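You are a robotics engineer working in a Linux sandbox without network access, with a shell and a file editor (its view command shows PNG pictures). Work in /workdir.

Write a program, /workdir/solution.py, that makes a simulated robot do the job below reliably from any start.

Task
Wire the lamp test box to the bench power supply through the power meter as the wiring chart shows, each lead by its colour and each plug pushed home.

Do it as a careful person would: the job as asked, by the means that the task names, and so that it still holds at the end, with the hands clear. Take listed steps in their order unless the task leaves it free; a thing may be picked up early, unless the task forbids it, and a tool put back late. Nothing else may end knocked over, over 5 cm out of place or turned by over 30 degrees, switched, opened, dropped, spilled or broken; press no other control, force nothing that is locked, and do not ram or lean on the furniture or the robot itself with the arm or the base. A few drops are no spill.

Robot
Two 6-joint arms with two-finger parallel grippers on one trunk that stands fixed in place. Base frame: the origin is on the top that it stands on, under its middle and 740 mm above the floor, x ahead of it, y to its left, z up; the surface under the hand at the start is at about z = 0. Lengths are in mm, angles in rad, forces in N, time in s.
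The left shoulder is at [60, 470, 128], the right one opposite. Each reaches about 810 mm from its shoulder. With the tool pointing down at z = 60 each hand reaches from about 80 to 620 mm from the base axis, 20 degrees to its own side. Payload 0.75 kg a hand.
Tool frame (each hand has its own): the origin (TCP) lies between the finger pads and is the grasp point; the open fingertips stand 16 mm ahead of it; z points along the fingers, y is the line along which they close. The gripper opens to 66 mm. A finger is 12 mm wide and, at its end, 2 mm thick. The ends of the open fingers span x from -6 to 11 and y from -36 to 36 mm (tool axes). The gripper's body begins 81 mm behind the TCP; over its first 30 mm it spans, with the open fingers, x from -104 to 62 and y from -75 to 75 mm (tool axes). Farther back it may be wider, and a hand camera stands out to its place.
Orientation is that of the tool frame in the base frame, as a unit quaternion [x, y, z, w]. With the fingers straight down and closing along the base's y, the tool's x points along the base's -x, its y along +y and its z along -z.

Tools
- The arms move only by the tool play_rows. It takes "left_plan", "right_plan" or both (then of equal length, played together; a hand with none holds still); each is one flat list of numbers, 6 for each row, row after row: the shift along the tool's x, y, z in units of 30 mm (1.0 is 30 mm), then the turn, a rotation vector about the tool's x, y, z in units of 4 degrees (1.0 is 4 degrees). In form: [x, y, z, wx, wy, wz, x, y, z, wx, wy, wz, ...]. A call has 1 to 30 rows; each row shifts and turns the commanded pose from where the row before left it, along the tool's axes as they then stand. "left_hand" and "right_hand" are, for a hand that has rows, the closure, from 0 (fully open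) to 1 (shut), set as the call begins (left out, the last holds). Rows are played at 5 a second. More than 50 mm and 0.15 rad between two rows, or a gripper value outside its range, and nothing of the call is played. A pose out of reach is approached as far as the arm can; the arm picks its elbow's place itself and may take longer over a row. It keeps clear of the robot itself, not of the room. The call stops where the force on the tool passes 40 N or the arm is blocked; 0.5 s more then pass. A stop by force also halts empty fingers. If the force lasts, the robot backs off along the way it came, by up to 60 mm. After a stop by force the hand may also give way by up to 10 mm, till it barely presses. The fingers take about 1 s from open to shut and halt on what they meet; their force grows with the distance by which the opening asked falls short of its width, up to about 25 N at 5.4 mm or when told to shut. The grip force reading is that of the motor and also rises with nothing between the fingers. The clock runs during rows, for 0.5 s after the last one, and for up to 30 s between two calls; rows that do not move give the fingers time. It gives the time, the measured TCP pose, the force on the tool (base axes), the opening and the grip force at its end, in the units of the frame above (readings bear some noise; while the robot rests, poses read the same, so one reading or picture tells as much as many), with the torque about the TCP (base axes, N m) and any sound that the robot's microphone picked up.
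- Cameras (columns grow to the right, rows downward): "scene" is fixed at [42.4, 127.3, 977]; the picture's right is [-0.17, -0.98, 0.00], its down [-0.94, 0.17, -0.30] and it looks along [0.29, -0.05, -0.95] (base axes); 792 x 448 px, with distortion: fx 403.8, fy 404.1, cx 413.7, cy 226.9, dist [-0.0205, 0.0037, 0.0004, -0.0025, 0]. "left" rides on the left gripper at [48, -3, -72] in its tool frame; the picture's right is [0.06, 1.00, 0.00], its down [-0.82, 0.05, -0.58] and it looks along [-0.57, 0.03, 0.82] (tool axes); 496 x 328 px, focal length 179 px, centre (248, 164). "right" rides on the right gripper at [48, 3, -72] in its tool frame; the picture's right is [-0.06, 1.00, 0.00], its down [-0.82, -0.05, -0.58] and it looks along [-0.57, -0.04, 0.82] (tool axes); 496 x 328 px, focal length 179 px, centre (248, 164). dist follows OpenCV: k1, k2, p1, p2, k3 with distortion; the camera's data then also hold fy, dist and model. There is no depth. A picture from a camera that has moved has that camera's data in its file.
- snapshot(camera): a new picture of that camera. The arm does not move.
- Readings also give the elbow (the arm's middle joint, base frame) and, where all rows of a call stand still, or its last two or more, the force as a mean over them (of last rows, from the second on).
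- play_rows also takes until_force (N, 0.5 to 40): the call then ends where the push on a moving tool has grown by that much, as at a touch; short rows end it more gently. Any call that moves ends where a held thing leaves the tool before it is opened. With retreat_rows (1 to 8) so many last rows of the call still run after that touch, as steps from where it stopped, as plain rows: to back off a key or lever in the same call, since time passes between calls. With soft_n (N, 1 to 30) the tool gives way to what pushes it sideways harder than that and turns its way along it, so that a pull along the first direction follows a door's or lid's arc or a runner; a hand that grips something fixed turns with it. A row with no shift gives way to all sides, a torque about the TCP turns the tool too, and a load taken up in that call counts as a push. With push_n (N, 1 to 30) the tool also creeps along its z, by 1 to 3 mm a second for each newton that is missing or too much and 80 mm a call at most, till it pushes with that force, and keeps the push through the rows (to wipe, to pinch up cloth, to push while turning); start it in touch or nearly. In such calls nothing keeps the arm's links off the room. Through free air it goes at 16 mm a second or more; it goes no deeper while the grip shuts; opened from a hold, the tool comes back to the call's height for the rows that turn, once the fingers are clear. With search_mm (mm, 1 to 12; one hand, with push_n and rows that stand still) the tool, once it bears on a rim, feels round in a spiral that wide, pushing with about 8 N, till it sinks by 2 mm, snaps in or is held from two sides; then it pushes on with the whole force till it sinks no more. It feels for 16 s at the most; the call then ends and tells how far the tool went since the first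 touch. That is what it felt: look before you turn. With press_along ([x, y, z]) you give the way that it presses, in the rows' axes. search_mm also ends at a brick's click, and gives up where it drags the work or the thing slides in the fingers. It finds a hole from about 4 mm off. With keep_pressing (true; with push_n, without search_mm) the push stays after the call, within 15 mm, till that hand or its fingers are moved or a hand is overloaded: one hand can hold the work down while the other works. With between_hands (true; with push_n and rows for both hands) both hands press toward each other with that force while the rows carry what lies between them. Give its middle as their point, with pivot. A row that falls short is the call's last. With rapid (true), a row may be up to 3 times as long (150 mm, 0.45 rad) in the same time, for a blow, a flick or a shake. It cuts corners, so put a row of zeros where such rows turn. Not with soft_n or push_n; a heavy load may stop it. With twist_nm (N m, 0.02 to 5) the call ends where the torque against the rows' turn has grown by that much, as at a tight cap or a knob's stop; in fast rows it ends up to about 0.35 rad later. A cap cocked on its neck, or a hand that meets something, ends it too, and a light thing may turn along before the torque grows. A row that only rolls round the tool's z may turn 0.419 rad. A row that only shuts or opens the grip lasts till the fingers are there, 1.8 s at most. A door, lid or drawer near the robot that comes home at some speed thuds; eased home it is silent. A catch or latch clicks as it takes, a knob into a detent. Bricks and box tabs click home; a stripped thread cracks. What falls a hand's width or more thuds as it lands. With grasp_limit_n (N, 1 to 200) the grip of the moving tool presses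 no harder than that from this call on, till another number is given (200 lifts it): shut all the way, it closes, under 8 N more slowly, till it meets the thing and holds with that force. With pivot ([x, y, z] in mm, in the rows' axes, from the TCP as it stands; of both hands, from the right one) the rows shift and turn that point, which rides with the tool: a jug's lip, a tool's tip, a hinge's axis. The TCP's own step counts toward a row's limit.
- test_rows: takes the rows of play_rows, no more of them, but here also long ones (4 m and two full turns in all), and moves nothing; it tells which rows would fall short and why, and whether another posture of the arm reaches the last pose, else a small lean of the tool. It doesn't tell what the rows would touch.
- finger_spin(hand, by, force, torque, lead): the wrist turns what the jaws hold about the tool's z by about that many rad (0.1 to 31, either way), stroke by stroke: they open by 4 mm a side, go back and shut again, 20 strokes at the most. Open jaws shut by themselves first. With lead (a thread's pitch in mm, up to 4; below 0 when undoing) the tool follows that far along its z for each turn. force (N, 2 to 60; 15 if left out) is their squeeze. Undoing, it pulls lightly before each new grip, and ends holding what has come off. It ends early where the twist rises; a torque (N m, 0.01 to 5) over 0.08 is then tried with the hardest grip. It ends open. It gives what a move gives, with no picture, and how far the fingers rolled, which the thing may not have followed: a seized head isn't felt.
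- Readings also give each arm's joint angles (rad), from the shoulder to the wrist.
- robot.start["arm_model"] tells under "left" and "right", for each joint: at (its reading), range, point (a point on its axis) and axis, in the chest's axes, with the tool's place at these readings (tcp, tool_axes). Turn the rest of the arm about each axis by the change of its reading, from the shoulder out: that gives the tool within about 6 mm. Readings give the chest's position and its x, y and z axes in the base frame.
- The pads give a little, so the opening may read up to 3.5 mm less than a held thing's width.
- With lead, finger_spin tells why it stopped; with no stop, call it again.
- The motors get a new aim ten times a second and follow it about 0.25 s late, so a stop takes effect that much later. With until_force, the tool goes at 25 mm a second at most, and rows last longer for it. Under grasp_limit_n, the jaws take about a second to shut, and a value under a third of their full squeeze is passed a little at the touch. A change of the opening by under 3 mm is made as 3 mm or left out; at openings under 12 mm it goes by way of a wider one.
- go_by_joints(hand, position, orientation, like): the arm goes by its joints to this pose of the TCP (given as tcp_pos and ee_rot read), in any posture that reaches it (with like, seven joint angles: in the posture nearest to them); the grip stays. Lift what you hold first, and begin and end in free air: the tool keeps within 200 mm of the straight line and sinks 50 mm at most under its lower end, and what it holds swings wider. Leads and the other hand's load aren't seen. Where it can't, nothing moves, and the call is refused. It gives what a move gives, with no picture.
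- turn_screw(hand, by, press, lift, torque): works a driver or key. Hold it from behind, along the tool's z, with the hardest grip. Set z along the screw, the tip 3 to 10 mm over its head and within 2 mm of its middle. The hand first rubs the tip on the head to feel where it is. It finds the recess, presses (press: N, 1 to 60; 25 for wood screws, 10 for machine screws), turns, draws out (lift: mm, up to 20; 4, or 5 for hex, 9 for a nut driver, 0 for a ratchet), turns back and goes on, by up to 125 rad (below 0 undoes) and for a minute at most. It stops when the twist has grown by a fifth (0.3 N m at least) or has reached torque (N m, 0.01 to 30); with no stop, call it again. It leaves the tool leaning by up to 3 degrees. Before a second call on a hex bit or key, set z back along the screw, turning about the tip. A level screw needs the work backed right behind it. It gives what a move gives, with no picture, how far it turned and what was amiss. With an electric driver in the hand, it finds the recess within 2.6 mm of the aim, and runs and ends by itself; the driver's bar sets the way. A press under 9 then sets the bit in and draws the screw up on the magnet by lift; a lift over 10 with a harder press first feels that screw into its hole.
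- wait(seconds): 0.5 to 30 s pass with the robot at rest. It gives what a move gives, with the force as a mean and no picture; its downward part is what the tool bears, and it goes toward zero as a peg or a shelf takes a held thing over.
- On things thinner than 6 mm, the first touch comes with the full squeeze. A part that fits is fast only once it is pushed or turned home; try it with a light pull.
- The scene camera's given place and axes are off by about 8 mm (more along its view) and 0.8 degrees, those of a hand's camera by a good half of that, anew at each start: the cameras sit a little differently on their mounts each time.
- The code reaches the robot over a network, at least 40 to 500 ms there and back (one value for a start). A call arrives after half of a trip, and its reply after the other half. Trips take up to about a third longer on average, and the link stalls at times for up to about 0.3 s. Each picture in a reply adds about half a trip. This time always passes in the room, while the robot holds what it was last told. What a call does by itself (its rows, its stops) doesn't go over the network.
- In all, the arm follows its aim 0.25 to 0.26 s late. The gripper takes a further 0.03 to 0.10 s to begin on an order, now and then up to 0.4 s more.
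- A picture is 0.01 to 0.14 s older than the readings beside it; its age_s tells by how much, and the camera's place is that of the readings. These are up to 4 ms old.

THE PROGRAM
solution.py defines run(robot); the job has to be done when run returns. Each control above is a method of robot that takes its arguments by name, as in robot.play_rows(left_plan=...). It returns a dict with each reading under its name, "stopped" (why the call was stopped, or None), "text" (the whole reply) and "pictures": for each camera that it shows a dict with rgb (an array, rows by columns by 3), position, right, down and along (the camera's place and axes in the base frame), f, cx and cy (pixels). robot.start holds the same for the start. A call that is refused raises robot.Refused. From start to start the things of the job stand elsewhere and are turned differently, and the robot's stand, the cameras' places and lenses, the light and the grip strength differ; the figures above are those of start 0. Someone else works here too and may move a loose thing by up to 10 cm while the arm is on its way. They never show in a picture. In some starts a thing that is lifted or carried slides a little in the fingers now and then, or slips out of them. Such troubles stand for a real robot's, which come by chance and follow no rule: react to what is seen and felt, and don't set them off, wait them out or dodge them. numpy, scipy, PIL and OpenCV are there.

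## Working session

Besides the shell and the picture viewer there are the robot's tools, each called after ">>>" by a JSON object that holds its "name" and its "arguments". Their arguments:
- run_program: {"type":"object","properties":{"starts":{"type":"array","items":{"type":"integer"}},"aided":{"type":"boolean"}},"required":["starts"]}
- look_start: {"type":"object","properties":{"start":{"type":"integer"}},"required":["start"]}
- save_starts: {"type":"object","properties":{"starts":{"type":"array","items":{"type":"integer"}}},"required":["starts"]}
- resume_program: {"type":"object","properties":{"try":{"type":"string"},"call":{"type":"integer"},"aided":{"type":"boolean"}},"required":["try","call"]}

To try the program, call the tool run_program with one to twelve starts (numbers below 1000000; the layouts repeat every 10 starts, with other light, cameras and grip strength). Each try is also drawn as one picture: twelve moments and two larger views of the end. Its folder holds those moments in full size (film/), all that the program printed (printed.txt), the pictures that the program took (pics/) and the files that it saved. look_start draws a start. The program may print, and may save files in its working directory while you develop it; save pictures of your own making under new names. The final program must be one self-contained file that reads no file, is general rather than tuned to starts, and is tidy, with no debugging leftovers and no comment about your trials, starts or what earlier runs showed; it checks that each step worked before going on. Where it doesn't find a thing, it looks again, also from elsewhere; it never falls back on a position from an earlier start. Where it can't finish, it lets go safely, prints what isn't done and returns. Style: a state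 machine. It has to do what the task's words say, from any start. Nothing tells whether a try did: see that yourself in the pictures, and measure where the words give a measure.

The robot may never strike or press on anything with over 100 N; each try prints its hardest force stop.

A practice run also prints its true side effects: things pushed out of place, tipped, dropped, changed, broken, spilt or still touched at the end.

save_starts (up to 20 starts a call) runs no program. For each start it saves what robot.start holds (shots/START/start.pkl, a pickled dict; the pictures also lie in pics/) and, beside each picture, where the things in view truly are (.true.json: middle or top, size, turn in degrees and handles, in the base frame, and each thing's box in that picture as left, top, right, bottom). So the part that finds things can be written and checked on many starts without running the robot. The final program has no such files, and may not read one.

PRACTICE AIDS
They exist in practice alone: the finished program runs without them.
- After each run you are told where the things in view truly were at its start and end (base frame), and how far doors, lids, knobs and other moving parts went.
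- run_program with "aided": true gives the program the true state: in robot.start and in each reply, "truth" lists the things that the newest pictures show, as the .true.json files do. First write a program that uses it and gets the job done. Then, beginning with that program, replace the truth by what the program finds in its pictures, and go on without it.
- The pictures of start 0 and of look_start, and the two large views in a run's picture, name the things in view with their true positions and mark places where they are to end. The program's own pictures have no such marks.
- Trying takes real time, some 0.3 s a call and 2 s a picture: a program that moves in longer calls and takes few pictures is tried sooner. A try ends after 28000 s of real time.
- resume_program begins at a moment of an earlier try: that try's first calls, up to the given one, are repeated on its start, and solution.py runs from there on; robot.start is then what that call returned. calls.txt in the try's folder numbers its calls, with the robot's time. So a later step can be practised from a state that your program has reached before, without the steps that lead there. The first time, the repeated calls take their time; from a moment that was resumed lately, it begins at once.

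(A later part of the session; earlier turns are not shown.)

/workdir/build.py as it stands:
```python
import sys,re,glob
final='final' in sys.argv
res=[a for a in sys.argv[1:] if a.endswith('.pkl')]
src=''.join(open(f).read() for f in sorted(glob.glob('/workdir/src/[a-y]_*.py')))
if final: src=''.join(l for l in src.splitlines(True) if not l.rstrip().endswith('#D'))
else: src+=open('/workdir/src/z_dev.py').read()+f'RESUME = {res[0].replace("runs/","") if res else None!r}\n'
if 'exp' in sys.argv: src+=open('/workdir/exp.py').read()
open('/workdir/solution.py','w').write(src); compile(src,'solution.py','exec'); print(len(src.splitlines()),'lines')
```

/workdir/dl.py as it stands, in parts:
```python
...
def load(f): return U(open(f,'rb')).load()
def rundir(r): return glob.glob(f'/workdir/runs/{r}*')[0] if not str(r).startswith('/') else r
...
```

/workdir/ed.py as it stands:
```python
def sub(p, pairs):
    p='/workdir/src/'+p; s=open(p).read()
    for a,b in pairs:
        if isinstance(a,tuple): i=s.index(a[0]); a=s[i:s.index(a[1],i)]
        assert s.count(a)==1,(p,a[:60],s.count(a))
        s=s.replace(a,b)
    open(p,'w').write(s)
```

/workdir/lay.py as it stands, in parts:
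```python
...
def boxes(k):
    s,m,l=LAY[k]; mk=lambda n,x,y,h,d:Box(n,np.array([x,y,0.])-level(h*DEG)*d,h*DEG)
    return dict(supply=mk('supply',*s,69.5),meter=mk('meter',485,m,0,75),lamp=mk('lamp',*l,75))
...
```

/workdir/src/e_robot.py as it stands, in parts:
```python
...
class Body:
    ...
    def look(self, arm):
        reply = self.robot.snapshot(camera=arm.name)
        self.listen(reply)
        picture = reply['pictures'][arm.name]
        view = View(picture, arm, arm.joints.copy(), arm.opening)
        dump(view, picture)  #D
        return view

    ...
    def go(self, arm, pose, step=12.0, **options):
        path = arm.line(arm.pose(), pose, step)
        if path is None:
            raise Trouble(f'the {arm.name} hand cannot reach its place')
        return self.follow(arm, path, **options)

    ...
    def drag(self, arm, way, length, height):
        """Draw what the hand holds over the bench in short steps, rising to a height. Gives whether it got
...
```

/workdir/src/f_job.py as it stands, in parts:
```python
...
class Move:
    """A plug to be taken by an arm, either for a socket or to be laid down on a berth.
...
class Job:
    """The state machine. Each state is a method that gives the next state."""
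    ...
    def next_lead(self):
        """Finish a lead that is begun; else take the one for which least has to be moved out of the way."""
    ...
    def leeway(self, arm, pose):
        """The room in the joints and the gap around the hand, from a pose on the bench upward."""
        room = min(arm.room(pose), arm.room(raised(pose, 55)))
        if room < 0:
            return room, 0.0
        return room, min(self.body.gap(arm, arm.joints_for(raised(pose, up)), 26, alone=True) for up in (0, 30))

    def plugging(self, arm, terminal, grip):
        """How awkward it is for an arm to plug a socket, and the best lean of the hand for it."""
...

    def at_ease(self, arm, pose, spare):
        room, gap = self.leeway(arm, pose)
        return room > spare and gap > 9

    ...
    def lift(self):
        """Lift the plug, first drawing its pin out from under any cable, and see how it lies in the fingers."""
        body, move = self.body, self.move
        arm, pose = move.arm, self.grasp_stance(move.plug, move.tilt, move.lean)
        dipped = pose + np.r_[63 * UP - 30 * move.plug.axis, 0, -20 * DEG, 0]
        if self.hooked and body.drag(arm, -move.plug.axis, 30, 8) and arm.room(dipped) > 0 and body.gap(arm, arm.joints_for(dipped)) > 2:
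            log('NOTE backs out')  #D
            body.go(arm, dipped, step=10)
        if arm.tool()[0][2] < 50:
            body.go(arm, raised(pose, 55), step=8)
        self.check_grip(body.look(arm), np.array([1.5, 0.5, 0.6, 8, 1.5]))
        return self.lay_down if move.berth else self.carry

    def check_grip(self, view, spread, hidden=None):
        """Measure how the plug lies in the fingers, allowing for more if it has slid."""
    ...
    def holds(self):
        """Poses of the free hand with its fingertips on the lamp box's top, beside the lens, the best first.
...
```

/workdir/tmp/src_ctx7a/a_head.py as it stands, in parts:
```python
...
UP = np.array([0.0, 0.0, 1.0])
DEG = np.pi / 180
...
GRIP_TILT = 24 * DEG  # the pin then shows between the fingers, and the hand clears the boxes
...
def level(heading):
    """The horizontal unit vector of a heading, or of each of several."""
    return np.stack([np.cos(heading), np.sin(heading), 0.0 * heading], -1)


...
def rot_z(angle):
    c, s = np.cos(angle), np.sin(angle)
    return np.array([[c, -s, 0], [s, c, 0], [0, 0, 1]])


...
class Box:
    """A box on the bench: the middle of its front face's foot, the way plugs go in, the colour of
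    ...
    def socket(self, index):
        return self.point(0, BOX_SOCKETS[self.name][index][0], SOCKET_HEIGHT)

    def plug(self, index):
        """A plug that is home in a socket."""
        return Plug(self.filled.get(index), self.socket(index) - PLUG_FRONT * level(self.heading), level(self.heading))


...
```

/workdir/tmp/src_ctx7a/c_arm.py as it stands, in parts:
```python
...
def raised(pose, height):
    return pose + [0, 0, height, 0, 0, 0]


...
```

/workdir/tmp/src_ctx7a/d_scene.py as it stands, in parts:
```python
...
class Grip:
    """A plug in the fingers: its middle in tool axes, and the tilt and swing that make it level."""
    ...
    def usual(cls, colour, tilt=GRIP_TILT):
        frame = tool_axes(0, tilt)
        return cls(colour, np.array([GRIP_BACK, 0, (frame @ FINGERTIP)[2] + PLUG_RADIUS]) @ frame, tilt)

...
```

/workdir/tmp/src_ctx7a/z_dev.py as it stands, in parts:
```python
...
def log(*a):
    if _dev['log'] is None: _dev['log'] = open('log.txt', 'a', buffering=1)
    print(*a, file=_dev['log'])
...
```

```bash
cd /workdir && cat > e1.py <<'EOF'
from ed import sub
sub('f_job.py', [
(("        dipped = pose + np.r_[63", "        self.check_grip(body.look(arm), np.array([1.5"), '''        if self.hooked and body.drag(arm, -move.plug.axis, 30, 8):
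            log('NOTE backs out')  #D
            dipped = pose + np.r_[8 * UP - 30 * move.plug.axis, 0, -20 * DEG, 0]
            pose = dipped if self.at_ease(arm, raised(dipped, 30), 0.0, 2) else pose
        body.go(arm, raised(pose, 55), step=8)
'''),
("    def at_ease(self, arm, pose, spare):\n        room, gap = self.leeway(arm, pose)\n        return room > spare and gap > 9",
 "    def at_ease(self, arm, pose, least_room, least_gap=9.0):\n        room, gap = self.leeway(arm, pose)\n        return room > least_room and gap > least_gap"),
])
EOF
python e1.py && python build.py runs/030_start44/state0332_choose_shift.pkl; ls runs | tail -15; cat sm.py | head -40
```

```text
2190 lines
029_start37
029_start38
029_start39
029_start42
030_start40
030_start41
030_start43
030_start44
030_start45
030_start46
030_start47
030_start48
030_start49
030_start52
031_start44
import sys,glob,re
short=lambda s:re.sub(r' +',' ',s).replace('[ ','[').replace(' ]',']').replace('. ',' ').replace('.]',']')
only='-t' in sys.argv
for r in [a for a in sys.argv[1:] if a[0]!='-']:
  for d in sorted(glob.glob(f'/workdir/runs/{r}*')):
    print('#####',d[14:]); L=open(d+'/log.txt').read().splitlines(); last=''; out=''; bad=False; v=''
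    def flush():
        if out and (bad or not only): print(out)
    for l in L:
        if l.startswith('== '): call=l.split()[3]
        if l.startswith('      * '): v=l.split()[2]
        if l.startswith('   tip error'): last=short(l[13:])
        if l.startswith('move '):
            flush(); bad=False; w=short(l[5:]).replace('tilt 24 ','').replace(' 6]',']').replace("('",'').replace("', ",'').replace(')','').replace('left','L').replace('right','R')
            out=f'@{call} {v} '+re.sub(r' cost.*','',w)
        elif l.startswith('entered'):
            g=float(l.split()[1].split('>')[-1]); out+=f' E{g:.0f}' if g<-6 else f' MISS{last}{l.split()[1]}'; bad|=g>=-6
        elif l.startswith('pushed'): out+=' P'+l.split()[1] if 'snap' in l else ''; 
        elif l.startswith('TROUBLE'): out+=' T:'+v+' '+re.sub(r'\b(the|plug|is|was) ','',l[8:])[:38]; bad=True
        elif l.startswith(('lay','NOTE')): out+=' '+short(re.sub(r'\.\d+','',l)).replace('NOTE ','')
        elif 'stopped' in l or 'heard: pop' in l or 'thud' in l or 'ended' in l:
            t=l[l.index(' w ')+8:] if ' w ' in l else l
            out+=' {'+l.split()[1]+':'+re.sub(r'\(.*?\)|stopped in row|the ','',t)[:40].strip()+'}'; bad=True
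        elif l.startswith(('Traceback','  File')) or 'Error' in l: out+='\n'+l; bad=True
    flush()
```

View /workdir/tmp/a.png

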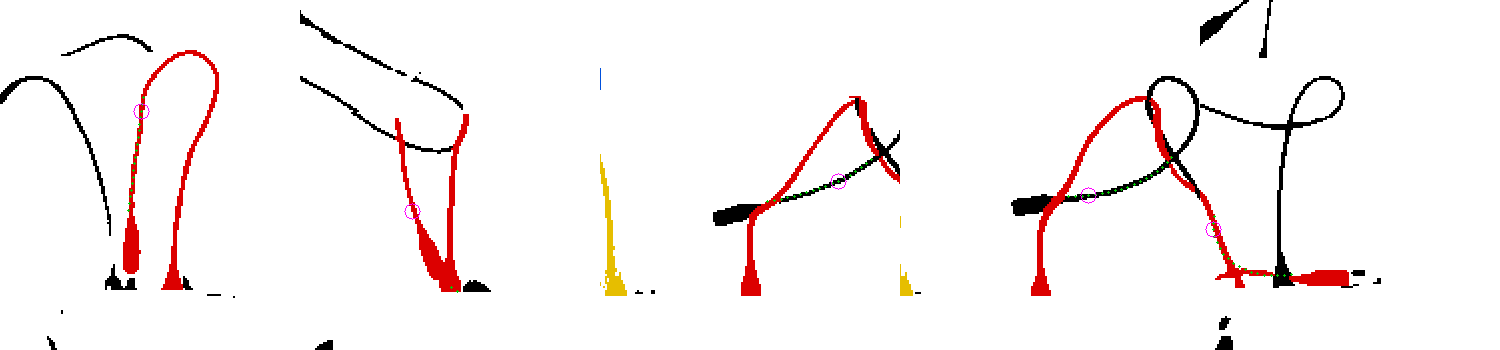

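>>> {"name": "resume_program", "arguments": {"try": "030_start44", "call": 332, "aided": true}}

```text
start 44: the program ran to its end; ended at 914 s after 273 calls; force stops 0; side effects: none; picture: runs/032_start44/film.png
truly, at the start (base frame, mm): red test lead middle [248.0, 286.0, 3.0]; red banana plug middle [279.0, 188.0, 6.0], turned 28.0 degrees; red banana plug middle [314.0, 207.0, 6.0], turned -150.0 degrees; black test lead middle [202.0, 178.0, 3.0]; black banana plug middle [228.0, 78.0, 6.0], turned 13.0 degrees; black banana plug middle [264.0, 96.0, 6.0], turned 23.0 degrees; yellow test lead middle [370.0, -118.0, 3.0]; yellow banana plug middle [302.0, -40.0, 6.0], turned 29.0 degrees; yellow banana plug middle [336.0, -20.0, 6.0], turned 30.0 degrees; blue test lead middle [247.0, -149.0, 3.0]; blue banana plug middle [190.0, -64.0, 6.0], turned -151.0 degrees; blue banana plug middle [226.0, -48.0, 6.0], turned -149.0 degrees; bench power supply middle [468.0, 227.0, 66.0], turned -91.0 degrees; lamp test box middle [485.0, -115.0, 48.0], turned -90.0 degrees; power meter middle [485.0, 50.0, 51.0], turned -90.0 degrees
truly, at the end (base frame, mm): red test lead middle [309.0, 171.0, 24.0]; red banana plug middle [401.0, 114.0, 36.0], turned -87.0 degrees; red banana plug middle [400.0, 253.0, 36.0], turned -90.0 degrees; black test lead middle [305.0, 145.0, 19.0]; black banana plug middle [401.0, 76.0, 36.0], turned 88.0 degrees; black banana plug middle [398.0, 213.0, 36.0], turned 87.0 degrees; yellow test lead middle [320.0, -59.0, 18.0]; yellow banana plug middle [401.0, 24.0, 36.0], turned -93.0 degrees; yellow banana plug middle [400.0, -94.0, 36.0], turned -90.0 degrees; blue test lead middle [304.0, -74.0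, 20.0]; blue banana plug middle [401.0, -14.0, 36.0], turned 95.0 degrees; blue banana plug middle [400.0, -134.0, 36.0], turned -156.0 degrees; blue workshop t-shirt middle [328.0, -542.0, 44.0], its own corners (two of the hem, then the upper outer ends) [[422.0, -534.0, 4.0], [318.0, -562.0, 2.0], [409.0, -414.0, 12.0], [397.0, -602.0, 1.0]], the middle of its top edge [218.0, -510.0, 4.0], 12% lying open; bench power supply middle [479.0, 231.0, 66.0], turned -92.0 degrees; lamp test box middle [485.0, -114.0, 48.0], turned -90.0 degrees; power meter middle [486.0, 50.0, 51.0], turned -90.0 degrees
all eight plugs are home
```

```bash
cd /workdir && python sm.py 032_start44 && grep -n "held back\|pinched\|== tug" runs/032_start44/log.txt | tr '\n' ';' | cut -c1-900; python build.py runs/030_start47/state0296_choose_shift.pkl
```

```text
##### 032_start44
@332  red L tug [270 227] -7 lean 0
@365 v105 red L meter0 [296 206] lean 8 backs out E-11 P15
@407 v116 blue R shift [230 -48] lean 0 lay [164 -54 6] 75
@426 v120 blue R shift [266 -63] lean 0 lay [207 -65 6] 75
@445 v124 yellow R lamp0 [334 -23] lean -16 E-12 P15
@489 v134 yellow R meter2 [302 -49] lean -4 E-11 P15
@522 v144 blue R lamp1 [207 -66] lean 4 E-11 P15
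@566 v154 blue R meter3 [165 -46] lean 0 E-12 P15
4:== tug call 332 t 0 real 1;17:pinched 2.5;20:held back 6.0 0.6;23:held back 12.0 0.5;26:held back 18.0 0.9;29:held back 24.0 0.4;32:held back 30.0 1.1;35:held back 36.0 1.0;38:held back 42.0 0.8;41:held back 48.0 1.1;44:held back 54.0 1.0;47:held back 60.0 0.9;50:held back 66.0 1.2;53:held back 72.0 1.3;56:held back 78.0 1.4;59:held back 84.0 1.9;62:held back 90.0 2.1;115:held back 6 0.1;118:held back 12 -0.7;121:held back 18 0.1;124:held back 24 0.4;127:held back 30 -0.4;
2190 lines
```

>>> {"name": "resume_program", "arguments": {"try": "030_start47", "call": 296, "aided": true}}

```text
start 47: the program ran to its end; ended at 1008 s after 296 calls; force stops 0; side effects: none; picture: runs/033_start47/film.png
truly, at the start (base frame, mm): red test lead middle [346.0, 377.0, 3.0]; red banana plug middle [312.0, 280.0, 6.0], turned -9.0 degrees; red banana plug middle [351.0, 274.0, 6.0], turned 173.0 degrees; black test lead middle [261.0, 243.0, 3.0]; black banana plug middle [194.0, 165.0, 6.0], turned -39.0 degrees; black banana plug middle [228.0, 145.0, 6.0], turned -32.0 degrees; yellow test lead middle [319.0, 26.0, 3.0]; yellow banana plug middle [331.0, 129.0, 6.0], turned -21.0 degrees; yellow banana plug middle [369.0, 116.0, 6.0], turned -19.0 degrees; blue test lead middle [205.0, -100.0, 3.0]; blue banana plug middle [195.0, 3.0, 6.0], turned 179.0 degrees; blue banana plug middle [235.0, -1.0, 6.0], turned -178.0 degrees; bench power supply middle [479.0, 270.0, 66.0], turned -90.0 degrees; lamp test box middle [485.0, -65.0, 48.0], turned -90.0 degrees; power meter middle [485.0, 100.0, 51.0], turned -90.0 degrees
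truly, at the end (base frame, mm): red test lead middle [306.0, 227.0, 19.0]; red banana plug middle [401.0, 164.0, 36.0], turned -89.0 degrees; red banana plug middle [401.0, 290.0, 36.0], turned -89.0 degrees; black test lead middle [305.0, 188.0, 21.0]; black banana plug middle [401.0, 126.0, 36.0], turned 89.0 degrees; black banana plug middle [401.0, 250.0, 36.0], turned -90.0 degrees; yellow test lead middle [304.0, 15.0, 20.0]; yellow banana plug middle [401.0, 74.0, 36.0], turned 92.0 degrees; yellow banana plug middle [400.0, -45.0, 36.0], turned -91.0 degrees; blue test lead middle [304.0, -24.0, 20.0]; blue banana plug middle [401.0, 36.0, 36.0], turned 92.0 degrees; blue banana plug middle [400.0, -85.0, 36.0], turned -91.0 degrees; blue workshop t-shirt middle [328.0, -492.0, 44.0], its own corners (two of the hem, then the upper outer ends) [[422.0, -484.0, 4.0], [318.0, -512.0, 2.0], [409.0, -364.0, 12.0], [397.0, -552.0, 1.0]], the middle of its top edge [218.0, -460.0, 4.0], 12% lying open; bench power supply middle [480.0, 270.0, 66.0], turned -90.0 degrees; power meter middle [486.0, 100.0, 51.0], turned -90.0 degrees; lamp test box middle [485.0, -65.0, 48.0], turned -90.0 degrees
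all eight plugs are home
```

```bash
cd /workdir && python sm.py 033_start47; python build.py runs/029_start39/state0716_choose_shift.pkl
```

```text
##### 033_start47
@296  red L tug [346 264] 13 lean 0
@325 v091 red L meter0 [315 213] lean 8 E-12 P21
@358 v101 yellow R lamp0 [287 120] lean 0 E-12 P15
@407 v111 yellow L meter2 [265 42] lean 0 E-10 P15
@441 v121 blue R lamp1 [240 33] lean 0 E-12 P15
@485 v131 blue L meter3 [203 36] lean 12 E-11 P15
@519 v141 black L supply1 [228 147] lean 0 E-11 P15
@552 v151 black L meter1 [193 165] lean 0 E-12 P15
2190 lines
```

>>> {"name": "resume_program", "arguments": {"try": "029_start39", "call": 716, "aided": true}}

```text
start 39: the program ran to its end; ended at 1565 s after 127 calls; force stops 0; side effects: none; picture: runs/034_start39/film.png
truly, at the start (base frame, mm): red test lead middle [351.0, 172.0, 3.0]; red banana plug middle [302.0, 81.0, 6.0], turned -18.0 degrees; red banana plug middle [341.0, 70.0, 6.0], turned 165.0 degrees; black test lead middle [328.0, 293.0, 3.0]; black banana plug middle [307.0, 192.0, 6.0], turned -11.0 degrees; black banana plug middle [346.0, 191.0, 6.0], turned -4.0 degrees; yellow test lead middle [336.0, -115.0, 3.0]; yellow banana plug middle [315.0, -14.0, 6.0], turned 0.0 degrees; yellow banana plug middle [355.0, -14.0, 6.0], turned 0.0 degrees; blue test lead middle [245.0, -97.0, 3.0]; blue banana plug middle [196.0, -6.0, 6.0], turned -157.0 degrees; blue banana plug middle [234.0, 6.0, 6.0], turned -155.0 degrees; lamp test box middle [443.0, -154.0, 48.0], turned -117.0 degrees; bench power supply middle [466.0, 231.0, 66.0], turned -84.0 degrees; power meter middle [485.0, 50.0, 51.0], turned -90.0 degrees
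truly, at the end (base frame, mm): red test lead middle [323.0, 209.0, 24.0]; red banana plug middle [400.0, 133.0, 36.0], turned 87.0 degrees; red banana plug middle [401.0, 259.0, 36.0], turned 91.0 degrees; black test lead middle [316.0, 157.0, 21.0]; black banana plug middle [400.0, 219.0, 36.0], turned 90.0 degrees; black banana plug middle [400.0, 95.0, 36.0], turned 91.0 degrees; yellow test lead middle [306.0, -31.0, 14.0]; yellow banana plug middle [399.0, 43.0, 36.0], turned -92.0 degrees; yellow banana plug middle [381.0, -84.0, 36.0], turned -123.0 degrees; blue test lead middle [288.0, -28.0, 20.0]; blue banana plug middle [399.0, 5.0, 36.0], turned 91.0 degrees; blue banana plug middle [359.0, -118.0, 36.0], turned -123.0 degrees; blue workshop t-shirt middle [328.0, -543.0, 44.0], its own corners (two of the hem, then the upper outer ends) [[422.0, -534.0, 4.0], [318.0, -562.0, 2.0], [409.0, -414.0, 12.0], [397.0, -602.0, 1.0]], the middle of its top edge [218.0, -510.0, 4.0], 12% lying open; bench power supply middle [480.0, 240.0, 66.0], turned -90.0 degrees; lamp test box middle [442.0, -147.0, 48.0], turned -122.0 degrees; power meter middle [485.0, 68.0, 51.0], turned -91.0 degrees
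all eight plugs are home
```

```bash
cd /workdir && python sm.py 034_start39; grep -n "held back\|pinched\|== tug" runs/034_start39/log.txt | tr '\n' ';' | sed 's/[0-9]*:held back//g' | cut -c1-600; python build.py runs/030_start49/state0575_choose_shift.pkl
```

```text
##### 034_start39
@716  red L tug [359 152] 6 tilt 36 lean -20
@745 v242 red L tug [330 185] 29 lean 0 caught
@770 v245 red L supply0 [346 245] lean -24 E-9 P23
@803 v255 black L meter1 [271 97] lean 0 E-12 P23
4:== tug call 716 t 0 real 938;17:pinched 0.0; 6.0 1.4; 12.0 2.0; 18.0 1.7; 24.0 1.8; 30.0 2.2; 36.0 1.3; 42.0 2.2; 48.0 1.4; 54.0 1.9; 60.0 2.1; 66.0 3.2; 72.0 2.6; 78.0 3.6; 84.0 3.5; 90.0 4.2;78:== tug call 745 t 1384.7 real 1014;93:pinched 2.1; 6.0 2.2; 12.0 2.2; 18.0 1.2; 24.0 1.6; 30.0 1.9; 36.0 2.0; 42.0 2.1; 48.0 3.2; 54.0 5.9;
2190 lines
```

>>> {"name": "resume_program", "arguments": {"try": "030_start49", "call": 575, "aided": true}}

```text
start 49: the program ran to its end; ended at 1056 s after 68 calls; force stops 0; side effects: none; picture: runs/035_start49/film.png
truly, at the start (base frame, mm): red test lead middle [351.0, 172.0, 3.0]; red banana plug middle [302.0, 81.0, 6.0], turned -18.0 degrees; red banana plug middle [341.0, 70.0, 6.0], turned 165.0 degrees; black test lead middle [328.0, 293.0, 3.0]; black banana plug middle [307.0, 192.0, 6.0], turned -11.0 degrees; black banana plug middle [346.0, 191.0, 6.0], turned -4.0 degrees; yellow test lead middle [336.0, -115.0, 3.0]; yellow banana plug middle [315.0, -14.0, 6.0], turned 0.0 degrees; yellow banana plug middle [355.0, -14.0, 6.0], turned 0.0 degrees; blue test lead middle [245.0, -97.0, 3.0]; blue banana plug middle [196.0, -6.0, 6.0], turned -157.0 degrees; blue banana plug middle [234.0, 6.0, 6.0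], turned -155.0 degrees; bench power supply middle [466.0, 231.0, 66.0], turned -84.0 degrees; lamp test box middle [443.0, -154.0, 48.0], turned -117.0 degrees; power meter middle [485.0, 50.0, 51.0], turned -90.0 degrees
truly, at the end (base frame, mm): red test lead middle [322.0, 165.0, 25.0]; red banana plug middle [401.0, 114.0, 36.0], turned 90.0 degrees; red banana plug middle [400.0, 260.0, 36.0], turned 91.0 degrees; black test lead middle [326.0, 161.0, 29.0]; black banana plug middle [401.0, 76.0, 36.0], turned -97.0 degrees; black banana plug middle [400.0, 221.0, 36.0], turned 91.0 degrees; yellow test lead middle [304.0, -27.0, 17.0]; yellow banana plug middle [401.0, 24.0, 36.0], turned 91.0 degrees; yellow banana plug middle [386.0, -71.0, 36.0], turned -128.0 degrees; blue test lead middle [290.0, -29.0, 20.0]; blue banana plug middle [401.0, -14.0, 36.0], turned -91.0 degrees; blue banana plug middle [362.0, -103.0, 36.0], turned -128.0 degrees; blue workshop t-shirt middle [328.0, -543.0, 44.0], its own corners (two of the hem, then the upper outer ends) [[422.0, -534.0, 4.0], [318.0, -562.0, 2.0], [409.0, -414.0, 12.0], [397.0, -602.0, 1.0]], the middle of its top edge [218.0, -510.0, 4.0], 12% lying open; bench power supply middle [480.0, 242.0, 66.0], turned -89.0 degrees; lamp test box middle [441.0, -140.0, 48.0], turned -128.0 degrees; power meter middle [486.0, 50.0, 51.0], turned -90.0 degrees
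all eight plugs are home
```

```bash
cd /workdir && python sm.py 035_start49; python build.py; cat dl.py | head -50; cat > t37.py <<'EOF'
from dl import *
import sys
f=sorted(glob.glob(rundir('029_start30')+'/state*next_lead.pkl'))[0]
rng=np.random.default_rng(int(sys.argv[1]))
def box(name,cx,cy,h):
    return Box(name,np.array([cx,cy,0.])-level(h)*(69 if name=='supply' else 75),h)
for k in range(int(sys.argv[2])):
    j=Job.__new__(Job); j.__dict__.update(load(f)[0]); j.colour='red'
    y=rng.choice([50,100,150]); out=[]
    j.boxes['meter']=box('meter',485,y,0)
    j.boxes['supply']=box('supply',479-rng.uniform(0,45),y+170+rng.uniform(0,25),rng.uniform(-25,25)*DEG)
    j.boxes['lamp']=box('lamp',485-rng.uniform(0,50),y-165-rng.uniform(0,45),rng.uniform(-30,30)*DEG)
    for t in [('supply',0),('supply',1),('lamp',0),('lamp',1)]:
        e={a.name[0]:round(j.plugging(a,t,Grip.usual('red'))[0],1) for a in (j.body.left,j.body.right)}
        s=f"{min(e.values())}"
        if t[0]=='lamp' and np.isfinite(e['r']):
            j.move=Move(j.body.right,None,GRIP_TILT,0,0,t); j.grip=Grip.usual('red'); j.socket=j.boxes['lamp'].socket(t[1]); j.lean=j.plugging(j.body.right,t,j.grip)[1]
            H=j.holds(); s+=f'/{len(H)}'
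            if H: s+=str(((H[0][1]-j.boxes['lamp'].foot)@rot_z(j.boxes['lamp'].heading))[:2].round().astype(int))
        out.append(s)
    print(y,*[f"{b.foot[0]:.0f},{b.foot[1]:.0f},{b.heading/DEG:.0f}" for b in (j.boxes['supply'],j.boxes['lamp'])],*out)
EOF
(python t37.py 1 12 > tmp/o1.txt & python t37.py 2 12 > tmp/o2.txt; wait); cat tmp/o1.txt tmp/o2.txt
```

```text
##### 035_start49
@575  black L tug [334 155] 96 tilt 12 lean -8 caught
@602 v164 black L meter1 [306 111] lean 0 E-12 P15
2190 lines
"""load dumps of a run with the current source"""
import sys,types,pickle,glob,os
src=''.join(open(f).read() for f in sorted(glob.glob('/workdir/src/[a-y]_*.py')))
src+='\ndef log(*a): print(*a) if VERBOSE[0] else None\nVERBOSE=[1]\n'
S=types.ModuleType('S'); sys.modules['S']=S; exec(compile(src,'S','exec'),S.__dict__)
globals().update({k:v for k,v in S.__dict__.items() if not k.startswith('__')})
np.set_printoptions(suppress=True,linewidth=200,legacy='1.25')
class U(pickle.Unpickler):
    def find_class(s,m,n):
        return getattr(S,n) if n in ('Arm','Body','Box','Plug','Grip','Move','View','Bench') else super().find_class(m,n)
def load(f): return U(open(f,'rb')).load()
def rundir(r): return glob.glob(f'/workdir/runs/{r}*')[0] if not str(r).startswith('/') else r
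def vw(r,n):
    d=load(f'{rundir(r)}/v{n:03d}.pkl'); v=View(d['picture'],d['arm'],d['joints'],d['opening']); v.truth=d['truth']; v.n=n; return v
def state(r,call=None):
    fs=sorted(glob.glob(f'{rundir(r)}/state*.pkl'))
    if call is not None: fs=[f for f in fs if int(os.path.basename(f)[5:9])<=call]
    j=Job.__new__(Job); j.__dict__.update(load(fs[-1])[0]); return j
def crop(view, plug, socket=None, k=5):
    u = view.project(plug.middle + 14 * plug.axis)
    M = np.array([[k, 0, 130 - k * u[0]], [0, k, 200 - k * u[1]]])
    im = cv2.warpAffine((255 * (view.rgb[:, :, ::-1] / 255) ** .7).astype(np.uint8), M, (260, 380), flags=cv2.INTER_CUBIC)
    def draw(P, c):
        for p in P: cv2.circle(im, tuple(np.rint(((p - u) * k + [130, 200]) * 4).astype(int).tolist()), 3, c, -1, cv2.LINE_AA, 2)
    for cone in (PLUG_SHELL[0], PLUG_SHELL[1], PLUG_PIN):
        P = view.project(cone_points(plug, cone)); draw(P[cv2.convexHull(P.astype(np.float32), returnPoints=False).ravel()], (0, 255, 0))
    cv2.putText(im, f'v{view.n:03d}', (4, 370), 0, .6, (255, 0, 255), 1)
    return im
def sheet(ims,cols=6):
    ims=list(ims)
    while len(ims)%cols: ims.append(ims[0]*0)
    cv2.imwrite('/workdir/tmp/a.png',np.vstack([np.hstack(ims[i:i+cols]) for i in range(0,len(ims),cols)]))
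def sg(g): return (g.middle @ tool_axes(0, g.tilt).T).round(1), round(g.tilt / DEG, 1), round(g.swing / DEG, 1)
LAY={0:((479,270,0),100,(446,-70,-3)),1:((479,320,0),150,(475,-17,-1)),2:((479,220,0),50,(476,-125,-3)),3:((479,320,0),150,(485,-15,0)),4:((468,227,-1),50,(485,-115,0)),5:((442,273,0),100,(485,-65,0)),9:((466,231,6),50,(443,-154,-27))}
def layboxes(k):
    s,m,l=LAY[k]; mk=lambda n,x,y,h,d:Box(n,np.array([x,y,0.])-level(h*DEG)*d,h*DEG)
    return dict(supply=mk('supply',*s,69.5),meter=mk('meter',485,m,0,75),lamp=mk('lamp',*l,75))
100 372,247,22 399,-109,20 0.0 3.5 1.4/197[120  20] 1.7/588[120 -20]
100 397,311,-24 374,-76,-10 1.0 3.9 1.9/157[120  20] 0.7/494[120 -20]
100 400,303,-18 392,-56,-14 0.7 3.5 3.5/143[120  20] 1.9/360[120 -20]
150 376,328,-1 363,-76,13 0.3 3.5 1.2/403[120  20] 1.4/905[120 -20]
50 403,197,23 385,-130,7 0.0 3.8 1.4/80[120  20] 1.4/287[120 -20]
100 380,261,21 408,-86,-2 0.0 3.5 0.9/133[120  20] 1.0/305[120 -20]
100 381,286,5 397,-104,1 0.0 3.5 1.0/114[120  20] 1.4/319[120 -20]
50 390,260,-18 372,-168,17 0.3 3.5 1.7/100[120  20] 2.1/263[120 -20]
150 378,349,-21 373,-83,23 1.7 4.5 1.4/349[120  20] 1.5/1003[120 -20]
50 395,256,-25 382,-173,20 0.7 3.5 1.7/92[120  20] 0.3/569[ 20 -20]
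150 403,318,15 362,-20,-1 0.0 3.5 2.5/386[120  20] 0.7/966[120 -20]
50 370,225,4 416,-177,25 0.0 3.5 0.0/219[20 20] 0.0/322[ 20 -20]
150 401,364,-20 384,-24,-19 0.7 4.2 5.3/286[120  20] 3.7/661[120 -20]
50 408,217,8 382,-116,-4 0.0 3.5 1.0/67[120  20] 1.1/247[120 -20]
150 397,308,23 380,-8,-19 0.0 3.5 6.0/298[120  20] 4.0/827[120 -20]
150 398,310,20 379,-62,25 0.0 3.5 1.3/468[120  20] 1.4/1005[120 -20]
50 383,246,-20 401,-169,11 0.3 3.5 1.7/24[120  44] 1.7/128[34  4]
100 372,292,-5 389,-119,22 0.0 3.5 1.4/232[120  20] 1.7/1050[ 20 -20]
50 373,216,16 386,-134,-10 0.0 3.5 1.0/22[20 32] 1.0/140[20  4]
100 391,299,-20 408,-93,-3 0.7 3.7 1.0/83[120  20] 1.0/297[120 -20]
50 378,202,24 381,-142,-6 0.0 3.5 1.0/34[34 32] 1.4/130[34  4]
150 404,343,-16 389,16,-29 1.0 3.9 8.2/178[120  20] 6.2/603[120 -20]
150 406,332,-1 387,-71,26 0.3 3.5 1.4/455[120  20] 1.3/1576[120 -20]
150 377,327,6 388,-37,-16 0.0 3.5 4.7/206[120  20] 2.7/653[120 -20]
```

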